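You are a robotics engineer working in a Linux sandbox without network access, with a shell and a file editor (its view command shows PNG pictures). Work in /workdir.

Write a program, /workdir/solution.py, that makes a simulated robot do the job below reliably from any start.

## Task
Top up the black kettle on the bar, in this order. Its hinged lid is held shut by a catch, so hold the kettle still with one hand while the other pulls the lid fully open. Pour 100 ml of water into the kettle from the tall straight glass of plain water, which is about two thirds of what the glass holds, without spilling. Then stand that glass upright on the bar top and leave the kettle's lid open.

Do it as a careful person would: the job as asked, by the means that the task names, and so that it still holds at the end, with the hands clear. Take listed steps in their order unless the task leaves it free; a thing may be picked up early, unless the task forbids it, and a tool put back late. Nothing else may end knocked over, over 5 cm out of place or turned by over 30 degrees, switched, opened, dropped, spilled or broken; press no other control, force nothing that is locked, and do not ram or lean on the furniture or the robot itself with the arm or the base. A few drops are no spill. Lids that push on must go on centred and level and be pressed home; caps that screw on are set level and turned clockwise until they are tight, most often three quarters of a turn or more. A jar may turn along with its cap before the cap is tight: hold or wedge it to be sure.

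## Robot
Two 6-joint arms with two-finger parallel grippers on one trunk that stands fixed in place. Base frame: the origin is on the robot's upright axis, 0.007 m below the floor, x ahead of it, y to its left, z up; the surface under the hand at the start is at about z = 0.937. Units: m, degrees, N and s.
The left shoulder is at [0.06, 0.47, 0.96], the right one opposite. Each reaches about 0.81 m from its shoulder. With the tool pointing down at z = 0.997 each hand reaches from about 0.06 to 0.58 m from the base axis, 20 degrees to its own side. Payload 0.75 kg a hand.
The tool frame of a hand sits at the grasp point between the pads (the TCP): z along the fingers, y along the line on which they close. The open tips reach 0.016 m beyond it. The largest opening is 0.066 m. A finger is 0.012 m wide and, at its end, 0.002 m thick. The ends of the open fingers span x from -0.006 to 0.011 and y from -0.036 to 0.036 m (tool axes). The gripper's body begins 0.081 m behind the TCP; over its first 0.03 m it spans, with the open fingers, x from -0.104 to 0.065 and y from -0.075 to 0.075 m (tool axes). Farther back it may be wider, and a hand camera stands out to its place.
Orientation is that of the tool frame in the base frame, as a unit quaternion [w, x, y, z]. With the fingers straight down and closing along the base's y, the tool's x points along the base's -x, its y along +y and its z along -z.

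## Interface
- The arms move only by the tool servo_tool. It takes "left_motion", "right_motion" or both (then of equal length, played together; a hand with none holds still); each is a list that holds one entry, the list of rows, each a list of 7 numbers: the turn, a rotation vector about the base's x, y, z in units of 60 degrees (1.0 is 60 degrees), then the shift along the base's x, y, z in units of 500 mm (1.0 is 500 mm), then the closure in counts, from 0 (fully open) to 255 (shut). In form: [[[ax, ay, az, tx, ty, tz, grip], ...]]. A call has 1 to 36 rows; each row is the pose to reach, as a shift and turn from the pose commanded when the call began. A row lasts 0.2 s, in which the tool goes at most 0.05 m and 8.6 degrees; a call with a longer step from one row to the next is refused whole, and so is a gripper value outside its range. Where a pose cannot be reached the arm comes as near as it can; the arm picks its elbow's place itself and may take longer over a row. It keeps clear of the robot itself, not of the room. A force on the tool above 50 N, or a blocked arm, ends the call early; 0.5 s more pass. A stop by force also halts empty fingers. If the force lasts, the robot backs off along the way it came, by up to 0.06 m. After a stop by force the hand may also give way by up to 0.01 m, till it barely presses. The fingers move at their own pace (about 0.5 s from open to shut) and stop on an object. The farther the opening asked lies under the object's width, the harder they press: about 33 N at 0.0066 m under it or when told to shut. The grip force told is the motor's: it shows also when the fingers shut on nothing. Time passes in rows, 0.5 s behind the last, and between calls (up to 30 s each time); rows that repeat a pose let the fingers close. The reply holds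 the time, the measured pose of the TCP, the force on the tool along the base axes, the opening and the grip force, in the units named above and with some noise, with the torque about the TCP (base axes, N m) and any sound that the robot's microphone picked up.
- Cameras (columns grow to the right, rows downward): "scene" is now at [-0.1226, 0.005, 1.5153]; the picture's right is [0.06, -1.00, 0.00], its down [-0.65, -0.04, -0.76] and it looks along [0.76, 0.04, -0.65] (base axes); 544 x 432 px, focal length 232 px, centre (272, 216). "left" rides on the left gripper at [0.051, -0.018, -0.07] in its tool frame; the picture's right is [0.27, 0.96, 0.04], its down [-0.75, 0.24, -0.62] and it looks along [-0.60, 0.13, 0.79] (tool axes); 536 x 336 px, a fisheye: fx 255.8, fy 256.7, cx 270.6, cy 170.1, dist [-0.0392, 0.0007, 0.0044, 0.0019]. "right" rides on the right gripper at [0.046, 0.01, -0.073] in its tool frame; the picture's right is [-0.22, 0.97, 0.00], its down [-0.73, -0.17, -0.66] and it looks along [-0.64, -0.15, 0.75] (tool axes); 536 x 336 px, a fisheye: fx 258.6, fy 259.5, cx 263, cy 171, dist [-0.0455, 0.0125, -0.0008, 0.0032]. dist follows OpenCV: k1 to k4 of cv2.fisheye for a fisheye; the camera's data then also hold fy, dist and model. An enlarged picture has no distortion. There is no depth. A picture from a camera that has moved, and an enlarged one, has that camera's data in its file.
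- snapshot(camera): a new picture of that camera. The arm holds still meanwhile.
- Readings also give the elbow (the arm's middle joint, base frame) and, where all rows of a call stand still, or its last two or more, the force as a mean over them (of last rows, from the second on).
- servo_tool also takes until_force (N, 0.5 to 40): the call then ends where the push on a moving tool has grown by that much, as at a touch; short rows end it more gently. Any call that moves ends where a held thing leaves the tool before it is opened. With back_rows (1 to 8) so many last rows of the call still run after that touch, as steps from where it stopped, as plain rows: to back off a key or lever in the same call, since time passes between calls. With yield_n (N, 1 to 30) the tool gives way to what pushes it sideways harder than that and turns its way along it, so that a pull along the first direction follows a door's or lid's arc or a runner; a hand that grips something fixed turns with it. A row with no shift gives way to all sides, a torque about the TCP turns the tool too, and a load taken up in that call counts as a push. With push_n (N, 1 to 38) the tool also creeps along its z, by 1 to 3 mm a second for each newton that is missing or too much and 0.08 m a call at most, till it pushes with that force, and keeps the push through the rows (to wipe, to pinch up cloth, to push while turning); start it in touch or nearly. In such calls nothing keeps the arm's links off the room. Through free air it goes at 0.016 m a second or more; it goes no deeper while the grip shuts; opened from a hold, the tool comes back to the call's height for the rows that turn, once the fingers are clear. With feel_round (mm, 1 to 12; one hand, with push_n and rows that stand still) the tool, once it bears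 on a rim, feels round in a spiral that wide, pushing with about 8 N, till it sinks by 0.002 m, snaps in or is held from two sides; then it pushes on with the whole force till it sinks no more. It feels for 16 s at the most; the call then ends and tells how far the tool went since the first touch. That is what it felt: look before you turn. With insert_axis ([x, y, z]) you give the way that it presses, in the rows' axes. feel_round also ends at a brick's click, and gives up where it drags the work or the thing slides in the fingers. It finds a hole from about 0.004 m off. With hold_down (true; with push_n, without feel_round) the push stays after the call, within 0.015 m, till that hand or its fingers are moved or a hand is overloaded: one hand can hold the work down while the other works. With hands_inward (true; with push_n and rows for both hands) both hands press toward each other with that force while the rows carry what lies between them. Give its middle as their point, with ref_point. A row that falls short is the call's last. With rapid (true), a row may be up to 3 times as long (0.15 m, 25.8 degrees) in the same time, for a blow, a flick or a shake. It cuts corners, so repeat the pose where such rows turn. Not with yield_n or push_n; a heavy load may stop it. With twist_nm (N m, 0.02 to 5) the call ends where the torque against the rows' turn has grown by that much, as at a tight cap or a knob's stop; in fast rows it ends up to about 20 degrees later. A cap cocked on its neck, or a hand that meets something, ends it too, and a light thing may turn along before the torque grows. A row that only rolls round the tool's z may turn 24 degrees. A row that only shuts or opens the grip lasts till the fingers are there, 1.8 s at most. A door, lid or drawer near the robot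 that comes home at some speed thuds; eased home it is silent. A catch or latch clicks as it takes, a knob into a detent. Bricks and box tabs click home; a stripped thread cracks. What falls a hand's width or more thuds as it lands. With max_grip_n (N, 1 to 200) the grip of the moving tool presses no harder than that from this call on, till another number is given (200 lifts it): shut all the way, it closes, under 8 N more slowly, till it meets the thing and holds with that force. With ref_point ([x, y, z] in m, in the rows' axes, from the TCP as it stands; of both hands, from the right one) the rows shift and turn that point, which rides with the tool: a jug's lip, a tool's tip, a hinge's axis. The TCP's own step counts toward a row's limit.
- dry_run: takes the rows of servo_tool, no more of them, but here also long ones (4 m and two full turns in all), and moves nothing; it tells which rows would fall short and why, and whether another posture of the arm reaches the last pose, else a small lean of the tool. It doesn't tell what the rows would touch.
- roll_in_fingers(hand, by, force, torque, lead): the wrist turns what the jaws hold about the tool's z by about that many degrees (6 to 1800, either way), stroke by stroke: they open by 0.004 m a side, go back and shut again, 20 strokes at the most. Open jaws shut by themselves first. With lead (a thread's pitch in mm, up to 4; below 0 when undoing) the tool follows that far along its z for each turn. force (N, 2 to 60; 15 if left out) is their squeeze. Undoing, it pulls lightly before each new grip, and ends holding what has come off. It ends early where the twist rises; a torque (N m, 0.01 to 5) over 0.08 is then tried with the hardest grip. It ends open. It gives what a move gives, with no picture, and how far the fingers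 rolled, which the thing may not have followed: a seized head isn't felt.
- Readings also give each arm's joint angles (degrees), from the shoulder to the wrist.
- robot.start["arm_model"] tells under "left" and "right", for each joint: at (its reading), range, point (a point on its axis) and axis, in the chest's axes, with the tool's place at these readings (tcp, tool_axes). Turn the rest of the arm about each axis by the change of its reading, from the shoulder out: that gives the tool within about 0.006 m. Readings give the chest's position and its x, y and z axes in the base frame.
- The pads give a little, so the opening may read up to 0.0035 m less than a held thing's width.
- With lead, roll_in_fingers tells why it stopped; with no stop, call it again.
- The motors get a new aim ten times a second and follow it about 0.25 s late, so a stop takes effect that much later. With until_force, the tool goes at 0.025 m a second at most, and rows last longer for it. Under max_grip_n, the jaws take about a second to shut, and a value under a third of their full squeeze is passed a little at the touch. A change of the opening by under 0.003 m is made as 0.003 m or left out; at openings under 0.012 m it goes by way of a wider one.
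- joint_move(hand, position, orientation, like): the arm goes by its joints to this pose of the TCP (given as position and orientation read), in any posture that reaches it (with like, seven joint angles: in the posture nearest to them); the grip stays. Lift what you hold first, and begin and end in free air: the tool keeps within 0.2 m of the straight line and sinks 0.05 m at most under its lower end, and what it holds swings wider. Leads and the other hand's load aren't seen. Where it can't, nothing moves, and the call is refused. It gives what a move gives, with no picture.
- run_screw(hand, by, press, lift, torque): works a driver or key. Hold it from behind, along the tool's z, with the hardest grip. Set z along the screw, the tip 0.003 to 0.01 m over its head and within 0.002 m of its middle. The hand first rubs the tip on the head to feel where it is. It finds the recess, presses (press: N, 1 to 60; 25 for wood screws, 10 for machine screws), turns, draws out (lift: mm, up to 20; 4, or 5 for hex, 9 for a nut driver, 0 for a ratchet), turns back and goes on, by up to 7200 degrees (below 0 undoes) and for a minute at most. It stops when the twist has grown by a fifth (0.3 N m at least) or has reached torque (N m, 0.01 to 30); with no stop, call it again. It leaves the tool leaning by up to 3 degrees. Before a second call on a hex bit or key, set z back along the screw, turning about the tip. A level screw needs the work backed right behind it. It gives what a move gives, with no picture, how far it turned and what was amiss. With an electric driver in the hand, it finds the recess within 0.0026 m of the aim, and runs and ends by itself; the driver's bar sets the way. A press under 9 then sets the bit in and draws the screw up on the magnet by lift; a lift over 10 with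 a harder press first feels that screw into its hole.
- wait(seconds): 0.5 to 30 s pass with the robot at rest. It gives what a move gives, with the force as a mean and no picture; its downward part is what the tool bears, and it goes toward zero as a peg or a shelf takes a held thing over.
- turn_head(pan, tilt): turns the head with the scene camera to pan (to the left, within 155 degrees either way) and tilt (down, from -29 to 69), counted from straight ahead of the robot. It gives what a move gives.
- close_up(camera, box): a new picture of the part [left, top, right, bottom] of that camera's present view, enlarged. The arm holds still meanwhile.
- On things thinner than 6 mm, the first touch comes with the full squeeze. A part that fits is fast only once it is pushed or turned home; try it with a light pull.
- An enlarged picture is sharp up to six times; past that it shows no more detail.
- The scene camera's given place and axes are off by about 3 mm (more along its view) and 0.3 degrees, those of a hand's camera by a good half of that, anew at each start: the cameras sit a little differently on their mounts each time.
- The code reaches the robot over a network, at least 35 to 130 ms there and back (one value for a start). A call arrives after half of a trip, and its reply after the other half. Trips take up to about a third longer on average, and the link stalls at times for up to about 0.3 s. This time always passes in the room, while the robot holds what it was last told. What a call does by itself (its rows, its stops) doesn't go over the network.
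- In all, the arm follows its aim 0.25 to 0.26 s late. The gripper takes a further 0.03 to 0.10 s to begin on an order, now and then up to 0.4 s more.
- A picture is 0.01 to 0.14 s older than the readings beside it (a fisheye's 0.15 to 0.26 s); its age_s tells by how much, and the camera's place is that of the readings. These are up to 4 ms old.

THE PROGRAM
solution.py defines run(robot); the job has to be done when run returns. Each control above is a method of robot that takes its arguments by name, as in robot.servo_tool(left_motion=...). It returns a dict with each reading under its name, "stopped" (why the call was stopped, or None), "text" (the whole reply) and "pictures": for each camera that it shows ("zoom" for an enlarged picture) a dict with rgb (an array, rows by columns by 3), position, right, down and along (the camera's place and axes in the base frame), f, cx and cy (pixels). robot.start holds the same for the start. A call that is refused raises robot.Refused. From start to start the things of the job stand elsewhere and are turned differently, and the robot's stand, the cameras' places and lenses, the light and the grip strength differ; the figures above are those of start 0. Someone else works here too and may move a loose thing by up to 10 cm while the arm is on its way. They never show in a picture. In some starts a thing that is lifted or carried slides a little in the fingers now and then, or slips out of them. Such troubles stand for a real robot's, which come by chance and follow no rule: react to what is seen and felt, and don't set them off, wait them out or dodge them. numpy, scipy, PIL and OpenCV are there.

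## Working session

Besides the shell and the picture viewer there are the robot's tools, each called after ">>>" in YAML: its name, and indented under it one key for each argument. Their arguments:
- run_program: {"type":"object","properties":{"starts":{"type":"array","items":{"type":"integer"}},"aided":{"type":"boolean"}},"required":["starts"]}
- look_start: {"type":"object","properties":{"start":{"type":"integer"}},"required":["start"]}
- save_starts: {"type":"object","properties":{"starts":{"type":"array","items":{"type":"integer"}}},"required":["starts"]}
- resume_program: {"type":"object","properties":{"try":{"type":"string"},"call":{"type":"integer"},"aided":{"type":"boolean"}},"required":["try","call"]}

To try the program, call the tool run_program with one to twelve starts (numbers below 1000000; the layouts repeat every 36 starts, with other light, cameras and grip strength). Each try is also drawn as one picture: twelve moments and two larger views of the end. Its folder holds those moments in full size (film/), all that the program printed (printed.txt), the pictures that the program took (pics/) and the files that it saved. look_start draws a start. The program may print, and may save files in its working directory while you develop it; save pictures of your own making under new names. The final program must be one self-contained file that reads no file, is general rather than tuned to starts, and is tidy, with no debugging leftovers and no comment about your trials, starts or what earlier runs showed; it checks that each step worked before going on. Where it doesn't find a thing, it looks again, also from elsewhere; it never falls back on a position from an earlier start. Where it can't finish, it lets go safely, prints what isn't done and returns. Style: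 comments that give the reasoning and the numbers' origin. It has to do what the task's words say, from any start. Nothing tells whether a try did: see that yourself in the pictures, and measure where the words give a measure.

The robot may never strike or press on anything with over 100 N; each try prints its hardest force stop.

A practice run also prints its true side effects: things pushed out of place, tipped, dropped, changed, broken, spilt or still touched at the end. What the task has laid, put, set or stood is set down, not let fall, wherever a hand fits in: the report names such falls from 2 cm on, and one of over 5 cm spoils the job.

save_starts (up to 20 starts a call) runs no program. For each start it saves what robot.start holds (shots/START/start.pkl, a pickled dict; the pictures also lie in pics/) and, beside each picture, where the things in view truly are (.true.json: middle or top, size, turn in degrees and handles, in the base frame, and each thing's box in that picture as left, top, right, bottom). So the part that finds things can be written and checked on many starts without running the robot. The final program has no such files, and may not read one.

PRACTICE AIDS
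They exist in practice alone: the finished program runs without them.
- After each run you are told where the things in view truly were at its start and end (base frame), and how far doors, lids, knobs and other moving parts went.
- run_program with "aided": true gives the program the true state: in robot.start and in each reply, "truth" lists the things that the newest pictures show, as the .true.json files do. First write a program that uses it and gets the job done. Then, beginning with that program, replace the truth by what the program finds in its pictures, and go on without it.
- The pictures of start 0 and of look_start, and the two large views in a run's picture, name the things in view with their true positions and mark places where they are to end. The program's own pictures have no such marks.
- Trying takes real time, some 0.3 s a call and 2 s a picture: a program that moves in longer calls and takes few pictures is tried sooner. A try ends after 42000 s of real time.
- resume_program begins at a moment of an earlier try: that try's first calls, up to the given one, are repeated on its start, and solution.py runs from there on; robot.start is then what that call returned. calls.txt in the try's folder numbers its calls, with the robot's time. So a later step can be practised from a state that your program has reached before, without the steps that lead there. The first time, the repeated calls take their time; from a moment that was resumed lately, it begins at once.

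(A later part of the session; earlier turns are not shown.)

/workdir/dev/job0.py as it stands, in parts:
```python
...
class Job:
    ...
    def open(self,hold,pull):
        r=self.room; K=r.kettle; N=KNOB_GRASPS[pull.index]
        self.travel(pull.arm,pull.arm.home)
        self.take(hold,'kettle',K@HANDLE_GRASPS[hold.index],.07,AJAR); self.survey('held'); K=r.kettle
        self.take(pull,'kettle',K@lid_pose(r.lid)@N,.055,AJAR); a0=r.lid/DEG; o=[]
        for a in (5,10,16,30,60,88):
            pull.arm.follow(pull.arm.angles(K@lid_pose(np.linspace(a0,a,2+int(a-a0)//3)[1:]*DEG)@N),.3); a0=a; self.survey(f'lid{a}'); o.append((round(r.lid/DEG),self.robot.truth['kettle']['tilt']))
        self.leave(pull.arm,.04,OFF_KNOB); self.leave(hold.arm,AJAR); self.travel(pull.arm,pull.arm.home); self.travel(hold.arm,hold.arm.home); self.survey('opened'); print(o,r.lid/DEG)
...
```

```bash
cd /workdir && cat src/60_room.py src/65_find.py src/70_plans.py
```

```text
# ---------------------------------------------------------------- the room, and ways through it
BAR_HALF = np.array([0.3725, 0.605])  # half the bar top's depth and width


class Room:
    """What is known to stand where. The bar's frame lies in the middle of its top."""

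    def __init__(self):
        self.bar = self.kettle = self.glass = None
        self.lid, self.level = 0.0, USUAL_LEVEL

    def to_fixtures(self, points):
        """The distance to the bar top and to the zones where the bar's other things are kept."""
        x, y, z = np.moveaxis(carry(inverse(self.bar), points), -1, 0)
        glasses = to_corner(0.08 - x, z - 0.16)
        if self.glass is not None:  # the water glass may stand in that zone, with room round it
            glasses = np.maximum(glasses, 0.085 - norm((points - place(self.glass))[..., :2]))
        flasks = np.maximum(to_corner(0.02 - x, y + 0.32), z - 0.25)
        return np.min([z, glasses, flasks, 0.25 - x, to_corner(0.13 - x, 0.45 - y),
                       to_corner(-0.13 - x, y + 0.56)], 0)

    def distance(self, points, things=("kettle", "glass")):
        distance = self.to_fixtures(points)
        if "kettle" in things and self.kettle is not None:
            p = carry(inverse(self.kettle), points)
            distance = np.min([distance, to_kettle(p, self.lid), to_switch(p)], 0)
        if "glass" in things and self.glass is not None:
            distance = np.minimum(distance, to_glass(carry(inverse(self.glass), points)))
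        return distance

    def clearance(self, balls, things=("kettle", "glass")):
        return (self.distance(balls[0], things) - balls[1]).min(-1)

    def but(self, **changes):
        other = Room()
        vars(other).update(vars(self), **changes)
        return other


def apart(moving, still):
    """The least distance between two sets of balls."""
    return (norm(moving[0][..., None, :] - still[0]) - still[1] - moving[1][:, None]).min((-1, -2))


def glass_balls(T):
    """Balls that cover the glass at pose T: a row along it, and its two edges."""
    edges = lathe(np.array([(0.027, 0.003), (0.029, GLASS_HEIGHT - 0.003)]), 12).reshape(-1, 3)
    row = np.linspace(0.02, GLASS_HEIGHT - 0.02, 8)[:, None] * Z
    return carry(T, np.r_[row, edges]), np.r_[np.full(8, 0.032), np.full(len(edges), 0.004)]


def joint_line(a, b):
    """Joint angles from a (left out) to b. The wrist goes through straight on its own."""
    if a[4] * b[4] < 0:
        flip = np.tile(a + (b - a) * a[4] / (a[4] - b[4]), (3, 1))
        flip[:, 4] = np.sign([a[4], 0, b[4]]) * 12 * DEG
        return np.r_[joint_line(a, flip[0]), flip[1:], joint_line(flip[2], b)]
    return np.linspace(a, b, 2 + int(sweep(b - a) / 0.02))[1:]


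def sweep(change):
    """About how far a change of joint angles moves the hand: each joint's lever (m)."""
    return norm(change * [0.6, 0.6, 0.45, 0.15, 0.2, 0.1])


def route(arm, goal, clearance):
    """Joint angles on a free way to the goal: the shortest over a web of random poses.

    It keeps 3.5 cm clear, which covers a hand that is off by 6 degrees; near its ends it is
    content with what there is.
    """
    ends, rng, count = np.array([arm.q, goal]), np.random.default_rng(0), 240
    tools, at_ends = tool_pose(arm.side, ends), clearance(ends)
    at_ends[1] = max(at_ends[1], 0.004)

    def free(q):
        wanted = np.minimum(0.035, (at_ends - 0.004 + 0.1 * sweep(q[:, None] - ends)).min(1))
        return clearance(q) > wanted

    poses = turn(Z, rng.normal(0, 0.6, count)) @ tools[rng.integers(2, size=count)]
    poses[:, :3, 3] = (rng.dirichlet([0.5, 0.5], count) @ place(tools)
                       + rng.normal([-0.03, 0, 0.08], 0.08, (count, 3)))
    nodes = np.r_[arm.angles(poses[::2], np.sign(ends[0, 4])), arm.angles(poses[1::2], np.sign(goal[4]))]
    nodes = nodes[leeway(nodes) > 4 * DEG]
    nodes = np.r_[ends, nodes[free(nodes)]]
    lengths, legs = sweep(nodes[:, None] - nodes) + 0.05, {}
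    for _ in range(1500):
        chain, previous = [1], dijkstra(lengths, indices=0, return_predecessors=True)[1]
        if previous[1] < 0:
            break
        while chain[0]:
            chain.insert(0, previous[chain[0]])
        for a, b in zip(chain, chain[1:]):
            if (a, b) not in legs:
                legs[a, b] = joint_line(nodes[a], nodes[b])
                if not free(legs[a, b]).all():
                    lengths[a, b] = np.inf
                    break
        else:
            return np.concatenate([legs[pair] for pair in zip(chain, chain[1:])])
    raise Trouble(f"the {arm.side} arm has no free way")


# ---------------------------------------------------------------- finding things in pictures

def bar_shape(_eye):
    """Those edges of the 45 mm thick slab that stand out from what lies behind them."""
    x, y = BAR_HALF
    edges = (((-x, -y, -0.045), (-x, y, -0.045), -X - Z), ((-x, y, 0), (0.15, y, 0), Y),
             ((-x, -y, 0), (0, -y, 0), -Y), ((x, -0.2, 0), (x, 0.4, 0), X))
    return np.concatenate([outline_rows(np.linspace(a, b, int(100 * norm(np.subtract(b, a)))), out, STEP)
                           for a, b, out in edges])


def find_bar(view):
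    """The bar's Fit. Its height is the task's rough figure till the kettle's foot tells better."""
    x, y, angle = grid(np.arange(0.5, 0.95, 0.015), np.arange(-0.7, 0.7, 0.025), np.arange(-16, 17, 2) * DEG)
    poses = shift(x, y, 0.93) @ turn(Z, angle)
    marks = np.concatenate([view.match(bar_shape(None)[::4], part, 3.0) for part in np.array_split(poses, 8)])
    return fit(view, bar_shape, poses[np.argmax(marks)], freedoms([0.015, 0.02, 0], [0, 0, 1.5]), 300)


def likely_places(view, bar, shape, count):
    """The poses on the bar at which a round thing's outline fits best."""
    x, y = np.meshgrid(np.arange(-0.35, 0.24, 0.007), np.arange(-0.5, 0.56, 0.007), indexing="ij")
    spots = carry(bar, np.stack([x, y, 0 * x], -1))
    poses = pose(at=spots) @ turn(Z, bearing(spots - view.eye))
    marks = np.zeros(x.shape)
    for i, j in zip(*grid(range(0, x.shape[0], 12), range(0, x.shape[1], 12))):
        patch = np.s_[i:i + 12, j:j + 12]  # small enough for one outline to do for all of it
        middle = poses[patch][tuple(np.array(x[patch].shape) // 2)]
        if view.shows(carry(middle, 0.07 * Z)):
            scale = round(0.007 * view.picture["f"] / norm(place(middle) - view.eye) + 0.5) / 2
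            outline = view.visible(shape, middle, 3 * scale)
            if len(outline) >= 20:
                marks[patch] = view.match(outline, poses[patch], scale)
    peaks = (marks == ndimage.maximum_filter(marks, 9)) & (marks > 0)
    return poses[peaks][np.argsort(-marks[peaks])[:count]]


def round_kettle_shape(eye):
    """What shows of the kettle however it is turned: its flanks and the near side of its rim."""
    flanks, rim = silhouette(KETTLE_SURFACES[0][::2, ::2], eye), circle(80) * RIM_RADIUS + RIM_HEIGHT * Z
    return np.r_[flanks[(flanks[:, 2] > 0.02) & (flanks[:, 2] < 0.16)],
                 curve_outline(rim, eye, LINE)[rim[:, :2] @ unit(eye[:2]) > -0.02]]


# ---------------------------------------------------------------- grasps and plans
# The shoulders stand 0.94 m apart, so the kettle is near the end of one arm's reach and no
# single grasp suits every turn of it. Each step has a family of grasps with a cost each, and
# takes the best one that an arm can carry through.
STAND_OFF = 0.13  # from here the hand's camera sees the whole thing
AJAR = 0.046  # the opening for handle and knob: 12 mm to spare on either side
OVERPULL = FULLY_OPEN + 6 * DEG  # the soft arm trails by 2 to 4 degrees; 12 more tip the kettle
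OFF_KNOB = shift(-0.02, 0, -0.03), shift(-0.03, 0, -0.08)  # backward, and away from the lid
Way = namedtuple("Way", "merit arm bend index q")


def aimed(at, heading, pitch):
    """The tool at a point, fingers closing level; the pads' middle is 2 mm off the TCP."""
    return pose(at=at) @ turn(Z, heading * DEG) @ turn(Y, (90 + pitch) * DEG) @ shift(-0.002)


def coming_in(grasps):
    return grasps[..., None, :, :] @ shift(z=np.linspace(-STAND_OFF, 0, 4))


def fitting_kettle(grasps, costs):
    """Those grasps at which the open hand stays 4 mm off the kettle and 12 mm over the bar."""
    balls = hand_balls(AJAR)
    p = carry(coming_in(grasps), balls[:, :3])
    room = (np.min([to_kettle(p), to_switch(p), p[..., 2] - 0.008], 0) - balls[:, 3]).min((1, 2))
    return grasps[room > 0.004], (costs + 50 * np.maximum(0, 0.009 - room))[room > 0.004]


def handle_grasps():
    """Best is the upright bar, from behind and deep in the fingers, where they are wide. The
    top bar, taken from the side, is a poorer hold, but nearer when the handle points away."""
    height, heading, pitch, depth = grid([0.095, 0.125], np.arange(70, 291, 10), [0, 12, 24, 36], [0.004, 0.02])
    upright = aimed(np.c_[0.132 - 0.064 * height, 0 * height, height], heading, pitch) @ shift(z=depth)
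    costs = 0.25 * ((heading - 180) / 90) ** 2 + np.abs(pitch - 12) / 150 + 0.25 * (depth < 0.01)
    heading, pitch, flip = grid(np.r_[50:131:10, 230:311:10], [0, 12, 24, 36], [1, -1])
    along = aimed(np.zeros(3), heading, pitch)[:, :3, 2]
    closing = unit(np.cross(X, along)) * flip[:, None]
    top = pose(np.stack([np.cross(closing, along), closing, along], -1), (0.091, 0, 0.18)) @ shift(-0.002)
    return fitting_kettle(np.r_[upright, top], np.r_[costs, np.full(len(top), 0.9)])


def knob_grasps():
    heading, pitch = grid(np.arange(0, 360, 10), [16, 22, 30, 40, 55])
    return fitting_kettle(aimed(KNOB, heading, pitch) @ shift(z=-0.002), np.abs(pitch - 22) / 100)


HANDLE_GRASPS, HANDLE_COSTS = handle_grasps()
KNOB_GRASPS, KNOB_COSTS = knob_grasps()


def ways(arms, poses, costs):
    """The rows of tool poses that an arm can go through without a jump, the best first."""
    found = []
    for arm in arms:
        for bend in (1, -1):
            q = arm.angles(poses, bend)
            spare = leeway(q).min(1)
            merit = np.minimum(spare / (16 * DEG), 1) - costs
            smooth = np.abs(np.diff(q, axis=1)).max((1, 2)) < 50 * DEG
            found += [Way(merit[i], arm, bend, i, q[i]) for i in np.flatnonzero(smooth & (spare > 6 * DEG))]
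    return sorted(found, key=lambda way: -way.merit)


def kettle_ways(room, arms, poses, costs, count):
    """The best ways through poses in the kettle's frame that keep clear of all else."""
    return list(islice((way for way in ways(arms, room.kettle @ poses, costs)
                        if room.clearance(arm_balls(way.arm.side, way.q, WIDE), ["glass"]).min() > 0.012), count))


def plan_opening(room, arms):
    """The ways of the hand that holds the handle and of the one that swings the knob over."""
    knobs = lid_pose(np.linspace(room.lid, OVERPULL, 7)) @ KNOB_GRASPS[:, None]
    knobs = np.concatenate([coming_in(knobs[:, 0]), knobs[:, 1:], knobs[:, -1:] @ OFF_KNOB], 1)
    pairs = []
    for holder, opener in (arms, arms[::-1]):
        pulls = kettle_ways(room, [opener], knobs, KNOB_COSTS, 20)
        holds = kettle_ways(room, [holder], coming_in(HANDLE_GRASPS), HANDLE_COSTS, 30) if pulls else []
        pairs += [(hold, pull) for hold in holds for pull in pulls if hold.merit > 0.15]
    for hold, pull in sorted(pairs, key=lambda pair: -pair[0].merit - pair[1].merit):
        if apart(arm_balls(pull.arm.side, pull.q, AJAR), arm_balls(hold.arm.side, hold.q[-1], 0.02)).min() > 0.02:
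            return hold, pull
    return None


def glass_grasp(heading, pitch):
    """Half way up, and deep in the fingers, where they are wide and the glass cannot swing."""
    return aimed(0.076 * Z, heading, pitch) @ shift(z=0.022)


def plan_pick(room, arms, pitch):
    """The way of the hand that takes the glass at this pitch, with its grasp."""
    grasps = room.glass @ glass_grasp(np.arange(0, 360, 5), pitch)
    poses = np.concatenate([coming_in(grasps), (shift(z=0.05) @ grasps)[:, None]], 1)
    balls = hand_balls(WIDE)
    spare = room.clearance((carry(poses, balls[:, :3]), balls[:, 3]), ["kettle"]).min(1)
    for way in ways(arms, poses, 0.0):
        if (spare[way.index] > 0.012
                and room.clearance(arm_balls(way.arm.side, way.q, WIDE), ["kettle"]).min() > 0.012):
            return way, grasps[way.index]
    return None


def tipped(heading, spin, gap, tilt):
    """The pouring glass in the kettle's frame. It swings round the near rim, `gap` away from it,
    with its lip 55 mm farther on: at the tilts that pour, just short of the kettle's middle."""
    return (turn(Z, heading) @ shift(-RIM_RADIUS, 0, RIM_HEIGHT) @ turn(Y, tilt)
            @ shift(-gap - glass_radius(GLASS_HEIGHT), 0, 0.055 - GLASS_HEIGHT) @ turn(Z, spin))


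def plan_pour(room, arm, load):
    """The way of tipping a glass that sits at `load` in the tool, with tipped()'s numbers."""
    heading, across, gap = grid(np.arange(0, 360, 10) * DEG, np.r_[-80:-39:10, 40:81:10] * DEG,
                                [0.022, 0.032, 0.042])
    styles = np.c_[heading, across - bearing(load[2, :3]), gap]
    glass = room.kettle @ tipped(*styles.T[..., None], np.linspace(20, 86, 5) * DEG)
    for way in ways([arm], glass @ inverse(load), 15 * gap):
        if min(room.clearance(balls, ["kettle"]).min()
               for balls in (arm_balls(arm.side, way.q, 0.056), glass_balls(glass[way.index]))) > 0.014:
            return way, styles[way.index]
    return None


def plan_filling(room, arms):
    """The best way to take the glass such that it can also be poured."""
    for pitch in (18, 26, 12, 36):
        for arm in arms:
            pick = plan_pick(room, [arm], pitch)
            pour = pick and plan_pour(room, arm, inverse(pick[1]) @ room.glass)
            if pour:
                return *pick, pour[0]
    return None


def slide_path(room, goal):
    """Poses of the kettle from where it stands to the goal. Pushed sideways at its handle, it
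    turns about a point 4 cm beyond its axis, so that is the point which goes straight."""
    A, B = room.kettle @ shift(-0.04), goal @ shift(-0.04)
    count = 1 + int(max(norm(place(B) - place(A)) / 0.04, norm(rotvec(B @ inverse(A))) / (14 * DEG)))
    return np.r_[[A], glide(A, B, count)] @ shift(0.04)


def has_room(room, kettles):
    """Whether kettles at these poses stand well on the bar and clear of the other things."""
    def spare(poses):
        spots = carry(poses, [(0, 0, 0.145), (0.12, 0, 0.145), (0.05, -0.09, 0.145)])
        edge = BAR_HALF - np.abs(carry(inverse(room.bar), place(poses))[..., :2]) - 0.08
        return np.concatenate([room.distance(spots, ["glass"]) - [0.08, 0.02, 0.025], edge], -1)
    return np.all(spare(kettles) > np.minimum(0.035, spare(room.kettle) - 0.008), -1)


def plan_slide(room, arms, goal):
    """The way of the hand that slides the kettle toward the goal, as far as one hold goes."""
    path = slide_path(room, goal)
    for count in range(len(path), 1, -1):
        moves = inverse(room.kettle) @ path[:count]
        poses = np.concatenate([coming_in(HANDLE_GRASPS)[:, :-1], moves @ HANDLE_GRASPS[:, None],
                                moves[-1] @ coming_in(HANDLE_GRASPS)[:, 2:0:-1]], 1)
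        for way in kettle_ways(room, arms, poses, HANDLE_COSTS, 1):
            return way, path[:count]
    return None


def plan_stage(room, arms, suits):
    """The nearest pose for the kettle at which suits(room) holds."""
    ahead, aside, angle = grid(np.arange(-0.48, 0.49, 0.04), np.arange(-0.48, 0.49, 0.04),
                               np.arange(-120, 121, 15) * DEG)
    goals = room.kettle @ shift(ahead - 0.04, aside) @ turn(Z, angle) @ shift(0.04)
    skid = np.abs(aside * np.cos(angle / 2) - ahead * np.sin(angle / 2))
    costs = np.hypot(ahead, aside) + skid + 0.1 * np.abs(angle)
    reach = np.max([norm((place(goals) - at)[:, :2]) for at in SHOULDER.values()], 0)
    likely = np.flatnonzero((reach < 0.76) & has_room(room, goals))
    for goal in goals[likely[np.argsort(costs[likely])]]:
        if (has_room(room, slide_path(room, goal)).all() and suits(room.but(kettle=goal))
                and plan_slide(room, arms, goal)):
            return goal
    raise Trouble("there is no place for the kettle where both hands can work on it")
```

```bash
cd /workdir && cat dev/spy.py dev/job0.py dev/sim.py dev/common.py
```

```text
import pickle as _pk
def log(*a):
    with np.printoptions(precision=4,suppress=True,linewidth=250), open('log.txt','a') as f: print(*a,file=f)
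def fm(a,k=1): return '['+' '.join(f'{x:.{k}f}' for x in np.ravel(a))+']'
class Spy:
    def __init__(s,r):
        s.r=r; s.start=r.start; s.Refused=r.Refused; s.n=0; s.truth={}; s.last={}; s.all=[]; s.note('start',{},r.start)
    def note(s,name,kw,r):
        s.last.update({k:v for k,v in r.items() if k.startswith(('left_','right_'))})
        for t in r.get('truth',[]): s.truth[t['name']]=t
        s.all.append((name,{k:v for k,v in r.items() if k!='pictures'},dict(s.truth),dict(s.last)))
        if name in('servo_tool','joint_move'):
            h=kw.get('hand') or ('left' if 'left_motion' in kw else 'right')
            x={k:v for k,v in r.items() if not k.startswith(('left_','right_','chest','head','left joints','right joints')) and 'mean' not in k and k not in('time','text','pictures','truth','stopped')}
            log(f"  #{s.n} {h[0]} t{r['time']}",fm(r[h+'_position'],3),'F',fm(r[h+'_contact_force'],0),'gap',r[h+'_finger_gap'],r[h+'_finger_force'],r['stopped'] or '',x or '')
    def __getattr__(s,name):
        def f(**kw):
            s.n+=1; r=getattr(s.r,name)(**kw); s.note(name,kw,r); return r
        return f
    def K(s):
        k=s.truth['kettle']; return shift(*k['centre'][:2],k['foot_top_z'][0])@turn(Z,k['yaw']*DEG)@shift(-0.0305)
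    def G(s):
        k=s.truth['tall glass']; return shift(*k['centre'][:2],k['foot_top_z'][0])
    def zoom(s,P,z=4,tag=''):
        p=s.start['pictures']['scene'] if not hasattr(s,'_sc') or callable(s._sc) else s._sc
        u=View(p).pixels(np.array(P)); w=np.array([272,216])/z; u=np.clip(u,w,[544,432]-w)
        r=s.close_up(camera='scene',box=[int(round(x)) for x in (*(u-w),*(u+w))]); s.tell(tag); return r['pictures']['zoom']
    def tell(s,tag=''):
        if 'kettle' not in s.truth: return
        k=s.truth['kettle']; g=s.truth.get('tall glass',{})
        log('TRUTH',tag,'K',k['centre'],k['yaw'],k['tilt'],'lid',s.truth['kettle lid']['now'],'G',g.get('centre'),g.get('tilt'))
    def save(s): _pk.dump(s.all,open('log.pkl','wb'))
PICS=[]
class Job:
    def __init__(self, robot):
        self.robot, self.room, readings = robot, Room(), dict(robot.start)
        self.arms = [Arm(robot, readings, side) for side in SHOULDER]
    def keep(self,tag,p,**k): PICS.append(dict(tag=tag,pic=p,truth=dict(self.robot.truth),tools=[a.tool for a in self.arms],balls=[a.balls(a.q) for a in self.arms],**k))
    def survey(self,tag=''):
        s,r=self.robot,self.room
        self.keep('kettle',s.zoom(carry(s.K(),[.03,0,.15]),3,tag)); r.kettle=s.K(); r.lid=s.truth['kettle lid']['now']*DEG
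        r.glass=s.G()
    def travel(self, arm, goal):
        other, = (a for a in self.arms if a is not arm)
        still = other.balls(other.q)
        def clearance(q):
            balls = arm.balls(q)
            spare = np.minimum(self.room.clearance(balls, ["kettle"] + ["glass"] * (arm.load is None)), apart(balls, still))
            if arm.load is None: return spare
            return np.where((tool_pose(arm.side, q) @ arm.load)[:, 2, 2] > np.cos(35 * DEG), spare, -1)
        if not arm.aim_known: arm.jump(arm.aim)
        arm.follow(route(arm, goal, clearance), 1.0 if arm.load is None else 0.5)
    def sight(self,a,thing):
        r=self.room; K=getattr(r,thing); v=a.view(lambda p,e:True); a.doubt[6:,6:]+=np.eye(3)*.003**2
        T,m=fit(v,kettle_shape(r.lid) if thing=='kettle' else glass_shape(r.level),K,a.freedom(K)); c=shift(0.03,0,.17) if thing=='kettle' else shift(z=.06)
        self.keep('h'+thing,v.picture,side=a.side,gap=a.gap,guess=K,freedom=a.freedom(K),T=T,m=m)
        a.calibrate(K@c,T@c,np.r_[[.001]*3,.5*DEG,.5*DEG,1*DEG] if thing=='kettle' else np.r_[[.001]*3,1*DEG,1*DEG,1e3]); log('look',a.side,thing,round(m,2),fm(place(inverse(K@c)@T@c)*1e3),fm(a.offsets[:6]/DEG),fm(a.offsets[6:]*1e3))
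    def take(self,way,thing,grasp,near,opening):
        arm=way.arm; out=grasp@shift(z=-STAND_OFF)
        self.travel(arm,arm.angles(out,way.bend)); self.sight(arm,thing)
        arm.glide_to(grasp@shift(z=-near)); self.sight(arm,thing)
        arm.grip(opening); arm.settle(grasp@shift(z=.01-near)); arm.glide_to(grasp,.3); arm.settle(grasp); arm.grip(0); log('gap',arm.gap)
    def leave(self,arm,opening,steps=(shift(z=-.09),)):
        arm.grip(opening); T=arm.tool
        for step in steps: arm.glide_to(T@step,.3)
        arm.grip(WIDE)
    def slide(self,goal):
        r=self.room; way,path=plan_slide(r,self.arms,goal); H=HANDLE_GRASPS[way.index]; arm=way.arm; K=r.kettle
        self.take(way,'kettle',K@H,.07,AJAR); self.survey('held')
        fine=np.concatenate([glide(a,b) for a,b in zip(path,path[1:])])
        arm.follow(arm.angles(fine@H),.3); arm.settle(fine[-1]@H); self.survey('slid'); self.leave(arm,AJAR); self.survey('left')
        f=lambda D:fm(np.r_[place(D)[:2]*1e3,bearing(D[:3,0])/DEG],0); print('slide',desc(H),f(inverse(K)@path[-1]),'err',f(inverse(path[-1])@r.kettle))
    def open(self,hold,pull):
        r=self.room; K=r.kettle; N=KNOB_GRASPS[pull.index]
        self.travel(pull.arm,pull.arm.home)
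        self.take(hold,'kettle',K@HANDLE_GRASPS[hold.index],.07,AJAR); self.survey('held'); K=r.kettle
        self.take(pull,'kettle',K@lid_pose(r.lid)@N,.055,AJAR); a0=r.lid/DEG; o=[]
        for a in (5,10,16,30,60,88):
            pull.arm.follow(pull.arm.angles(K@lid_pose(np.linspace(a0,a,2+int(a-a0)//3)[1:]*DEG)@N),.3); a0=a; self.survey(f'lid{a}'); o.append((round(r.lid/DEG),self.robot.truth['kettle']['tilt']))
        self.leave(pull.arm,.04,OFF_KNOB); self.leave(hold.arm,AJAR); self.travel(pull.arm,pull.arm.home); self.travel(hold.arm,hold.arm.home); self.survey('opened'); print(o,r.lid/DEG)
    def fill(self,way,grasp,pour):
        r,arm,s=self.room,way.arm,self.robot
        def tg(t):
            G=arm.tool@inverse(grasp)@r.glass; self.keep(t,s.zoom(carry(G,[0,0,.075]),4,t),G=G); log('  exp',fm(carry(G,.075*Z),3),round(np.arccos(min(1,G[2,2]))/DEG,1)); self.keep(t+'h',arm.view(lambda p,e:True).picture,G=G)
        self.take(way,'glass',grasp,.08,WIDE); tg('gripped'); arm.load=inverse(grasp)@r.glass
        arm.glide_to(shift(z=.05)@grasp,.3); tg('lifted')
        pour,style=plan_pour(r,arm,arm.load); at=lambda t:r.kettle@tipped(*style,np.array(t)*DEG)@inverse(arm.load)
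        self.travel(arm,pour.q[0]); tg('t20'); t0=20
        for t in (55,68,72,76,20):
            arm.follow(arm.angles(at(np.linspace(t0,t,2+abs(t-t0)//2)[1:])),.4); arm.settle(at(t),.003); t0=t; s.wait(seconds=2); tg(f't{t}')
        self.travel(arm,arm.angles(shift(z=.05)@grasp,way.bend)); tg('over'); arm.glide_to(grasp,.2); tg('down'); arm.load=None; self.leave(arm,WIDE); self.travel(arm,arm.home); self.keep('end',s.zoom(carry(r.glass,.075*Z),6,'end'),G=r.glass)
def desc(G):
    return f"({bearing(G[:3,2])/DEG%360:.0f},{-np.arcsin(G[2,2])/DEG:.0f},z{G[2,3]:.2f})"
def main(s):
    j=Job(s); r=j.room; b=s.truth['bar top']; r.bar=shift(*b['top'])@turn(Z,(b['yaw']+90)*DEG); j.survey(); home=r.kettle
    def suits(r):
        p=plan_opening(r,j.arms); return p and min(p[0].merit,p[1].merit)>.7 and plan_filling(r,j.arms)
    for i in range(3):
        if plan_opening(r,j.arms) and plan_filling(r,j.arms) and (i or suits(r)): break
        j.slide(plan_stage(r,j.arms,suits))
    j.open(*plan_opening(r,j.arms)); j.fill(*plan_filling(r,j.arms))
    if i: j.slide(home)
def run(robot):
    s=Spy(robot)
    try: main(s)
    except Trouble as e: print('TROUBLE',e)
    finally: s.save(); _pk.dump(PICS,open('pics.pkl','wb'))
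import pickle,glob,time,sys
for f in sorted(glob.glob('src/*.py')): exec(open(f).read())
L=pickle.load(open('dev/layouts.pkl','rb'))
class FR: start=pickle.load(open('shots/0/start.pkl','rb'))
arms=[Arm(FR,dict(FR.start),s) for s in ('left','right')]
def mkroom(s):
    r=Room(); B,r.kettle,r.glass=L[s]; r.bar=shift(.011)@B; r.bar[2,3]=r.kettle[2,3]; return r
def desc(G):
    return f"({bearing(G[:3,2])/DEG%360:.0f},{-np.arcsin(G[2,2])/DEG:.0f},z{G[2,3]:.2f})"
import pickle,glob,time,sys
for f in ('src/10_geometry.py','src/20_vision.py','dev/kmodel.py'): exec(open(f).read())
np.set_printoptions(linewidth=200,suppress=True,precision=1)
def trueK(tr):
    k=tr['kettle']; return shift(*k['centre'][:2],k['foot_top_z'][0])@turn(Z,k['yaw']*DEG)@shift(-0.0312)
def trueG(tr):
    k=tr['tall glass']; return shift(*k['centre'][:2],k['foot_top_z'][0])
def readT(r,h):
    w,x,y,z=r[h+'_orientation']; return pose(Rotation.from_quat([x,y,z,w]).as_matrix(),r[h+'_position'])
def readq(r,h): return np.array(r[h+'_joint angles'])[[0,1,3,4,5,6]]*DEG*SENSE[h]
def finger_dist(P,gap):
    x,y,z=P[...,0]-0.002,np.abs(P[...,1])-gap/2,P[...,2]
    return np.max([np.abs(x)-np.interp(z,[-.08,-.05,.016],[.024,.03,.006]),np.interp(z,[-.08,.016],[.009,0])-y,y-np.interp(z,[-.04,.016],[.026,.002]),z-.016,-.08-z],0)
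def hand_view(r,h):
    Ti=inverse(readT(r,h)); gap=r[h+'_finger_gap']
    def unh(P,eye):
        s=np.arange(0.02,0.125,0.004)[:,None,None]; s=np.minimum(s,norm(P-eye)[:,None])
        return finger_dist(carry(Ti,eye+s*unit(P-eye)),gap).min(0)>0.003
    return View(r['pictures'][h],unh)
def draw(view,shape,T,k=1.5,gamma=.7,im=None,col=None):
    if im is None:
        im=cv2.resize(view.picture['rgb'],None,fx=k,fy=k,interpolation=cv2.INTER_CUBIC); im=(255*(im/255.)**gamma).astype(np.uint8)
    O=view.visible(shape,T,4)
    if len(O):
        at,n=view.project(O,T); e=view.evidence(at,n,O[:,6],1.0)[0]
        for a,v in zip(at,e): cv2.circle(im,tuple(int(x) for x in ((a+.5)*k-.5)*16),14,col or ((0,255,0) if v>.4 else (255,0,0)),-1,cv2.LINE_AA,4)
    return im
def sheet(ims,cols,f='pics/a.png'):
    h=max(i.shape[0] for i in ims);w=max(i.shape[1] for i in ims)
    o=np.zeros((h*((len(ims)+cols-1)//cols),w*cols,3),np.uint8)
    for i,a in enumerate(ims): o[h*(i//cols):h*(i//cols)+a.shape[0],w*(i%cols):w*(i%cols)+a.shape[1]]=a
    cv2.imwrite(f,o[...,::-1])
```

```bash
cd /workdir && cat dev/s1.py dev/g5.py dev/p2.py; ls runs | tail -30; python -c "
import pickle
L=pickle.load(open('dev/layouts.pkl','rb'))
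import numpy as np
for s in range(36):
    B,K,G=L[s]; print(s,K[:2,3].round(2),round(np.degrees(np.arctan2(K[1,0],K[0,0]))),G[:2,3].round(2))
"
```

```text
exec(open('dev/sim.py').read())
import json
for s in range(36):
    d=pickle.load(open(f'shots/{s}/start.pkl','rb')); v=View(d['pictures']['scene']); _,K,G=L[s]; t=time.time()
    B=find_bar(v); t1=time.time(); T={t['name']:t for t in json.load(open(f'shots/{s}/pics/000_scene.true.json'))['things']}
    ks=likely_places(v,B.pose,round_kettle_shape,6); t2=time.time(); e=norm(place(ks)-place(K))
    B2=B.pose.copy(); B2[2,3]=K[2,3]
    v.unhidden=lambda p,eye:in_sight(carry(inverse(K),p),carry(inverse(K),eye),to_kettle,0)
    gs=likely_places(v,B2,glass_shape(.0725),6); e2=norm(place(gs)-place(G))
    print(s,round(B.mark,2),np.round((place(B.pose)-T['bar top']['top'])*1e3) if 'bar top' in T else '','K',np.argmin(e),round(e.min()*1e3),'G',np.argmin(e2),round(e2.min()*1e3),end=' | ')
print(t1-t,t2-t1,time.time()-t2)
exec(open('dev/common.py').read()); exec(open('dev/sim.py').read())
from scipy.signal import find_peaks
ims=[]
def peaks(v,T,sc,inset,near=(.45,1),kind=STEP):
    eye=carry(inverse(T),v.eye); zs=np.arange(.018,.09,.0002)
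    m=np.array([v.match(glass_arc(eye,z,kind,near,inset,up=T[2,:3]),T,sc) for z in zs]); i=find_peaks(m,distance=8)[0]; i=i[np.argsort(-m[i])][:3]
    return [(round(zs[k]*1e3,1),round(m[k],2)) for k in i]
for run,tags in (('011_start26','liftedh overh end'),('014_start19','g0 liftedh showh after72h after76h after80h end')):
    P={p['tag']:p for p in pickle.load(open(f'runs/{run}/pics.pkl','rb'))}
    for t in tags.split():
        p=P[t]; v=View(p['pic'])
        if t[-1]=='h':
            tool=p['tools'][0]; G=p['G']@turn(Z,bearing((inverse(p['G'])@tool)[:3,2]))
            T,m=fit(v,held_glass_shape,G,freedoms([.003,.002,.004],[.7,2,0],.076*Z),600)
            D=inverse(G)@T; pk=peaks(v,T,1.5,.0006,(.6,1))
            print(t,round(m,2),(carry(D,.076*Z)-.076*Z)*1e3,rotvec(D)/DEG,np.array(pk).tolist(),carry(inverse(T),v.eye)*1e3)
            ims.append(draw(v,lambda e:np.r_[held_glass_shape(e),glass_arc(e,pk[0][0]/1e3,STEP,(.5,1),.0006,up=T[2,:3])],T,1.3)[:,130:630])
        else:
            m,l,T=max([(fit(v,glass_shape(l),p['G'],freedoms(.004,[.3,.3,0]),200)[1],l,fit(v,glass_shape(l),p['G'],freedoms(.004,[.3,.3,0]),200)[0]) for l in np.arange(.026,.078,.003)],key=lambda x:x[0])
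            print(t,round(m,2),(place(T)-place(p['G']))*1e3,np.array(peaks(v,T,1,.0006,kind=PALE)).tolist(),np.array(peaks(v,T,1,.0024,(-1,-.4),PALE))[:1].tolist())
sheet(ims[:2]+ims[3:],3)
exec(open('dev/sim.py').read())
def suits(r):
    global n; n+=1
    if n>400: raise Trouble('many')
    p=plan_opening(r,arms); return p and min(p[0].merit,p[1].merit)>.7 and plan_filling(r,arms)
for s in L:
    r=mkroom(s); t=time.time(); n=0; f=plan_filling(r,arms)
    try:
        g=r.kettle if suits(r) else plan_stage(r,arms,suits); r2=r.but(kettle=g); p=plan_opening(r2,arms); sl=plan_slide(r,arms,g); f2=plan_filling(r2,arms); st=plan_pour(r2,f2[0].arm,inverse(f2[1])@r.glass)[1]
        D=inverse(r.kettle)@g
        print(s,round(bearing(r.kettle[:3,0])/DEG),'fill',bool(f),'D',np.round(place(D)[:2],2),round(bearing(D[:3,0])/DEG),sl[0].arm.side[0],desc(HANDLE_GRASPS[sl[0].index]),len(sl[1]),len(slide_path(r,g)),'|',p[0].arm.side[0],desc(HANDLE_GRASPS[p[0].index]),desc(KNOB_GRASPS[p[1].index]),'|',f2[0].arm.side[0],desc(f2[1]),round(f2[0].merit,2),round(f2[2].merit,2),round((st[0]+bearing(g[:3,0]))/DEG%360),st[2],n,round(time.time()-t,1))
    except Trouble as e: print(s,e,bool(f),[bool(plan_pick(r,arms,p)) for p in (12,18,26)])
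002_start1
004_start2
004_start7
004_start8
005_start22
006_start22
006_start58
007_start0
007_start1
007_start24
007_start4
007_start6
007_start8
008_start3
009_start3
010_start3
011_start26
011_start9
012_start3
013_start19
014_start19
0 [0.38 0.12] 180 [0.54 0.09]
1 [ 0.54 -0.12] 72 [0.59 0.1 ]
2 [ 0.52 -0.17] -1 [0.7  0.12]
3 [ 0.41 -0.07] -152 [0.61 0.31]
4 [0.46 0.06] 29 [0.69 0.16]
5 [ 0.53 -0.19] 20 [0.48 0.11]
6 [ 0.48 -0.12] -3 [0.59 0.11]
7 [ 0.4  -0.16] 94 [0.5  0.09]
8 [ 0.45 -0.05] -109 [0.58 0.14]
9 [ 0.59 -0.21] -130 [0.73 0.15]
10 [ 0.46 -0.09] -70 [0.64 0.29]
11 [ 0.47 -0.01] -115 [0.63 0.2 ]
12 [ 0.58 -0.12] -96 [0.57 0.08]
13 [ 0.52 -0.11] -69 [0.47 0.1 ]
14 [ 0.51 -0.11] 105 [0.59 0.09]
15 [ 0.47 -0.08] 136 [0.72 0.19]
16 [ 0.47 -0.01] -18 [0.69 0.1 ]
17 [ 0.47 -0.02] -16 [0.48 0.17]
18 [ 0.57 -0.15] -77 [0.69 0.31]
19 [0.42 0.04] -94 [0.42 0.39]
20 [ 0.45 -0.01] 40 [0.61 0.2 ]
21 [0.43 0.01] -106 [0.51 0.28]
22 [ 0.52 -0.56] 93 [ 0.71 -0.3 ]
23 [ 0.47 -0.05] -163 [0.7  0.13]
24 [ 0.47 -0.07] 174 [ 0.59 -0.06]
25 [ 0.53 -0.09] -148 [0.52 0.11]
26 [0.46 0.01] -45 [0.53 0.44]
27 [0.48 0.01] -65 [0.47 0.19]
28 [ 0.47 -0.04] -72 [0.69 0.28]
29 [ 0.41 -0.11] 133 [0.57 0.15]
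30 [0.5  0.02] 33 [0.55 0.24]
31 [ 0.4  -0.06] -22 [0.63 0.19]
32 [ 0.49 -0.02] -10 [0.53 0.28]
33 [ 0.33 -0.02] -76 [0.57 0.16]
34 [ 0.43 -0.05] 57 [0.63 0.31]
35 [ 0.42 -0.06] -113 [0.66 0.18]
```

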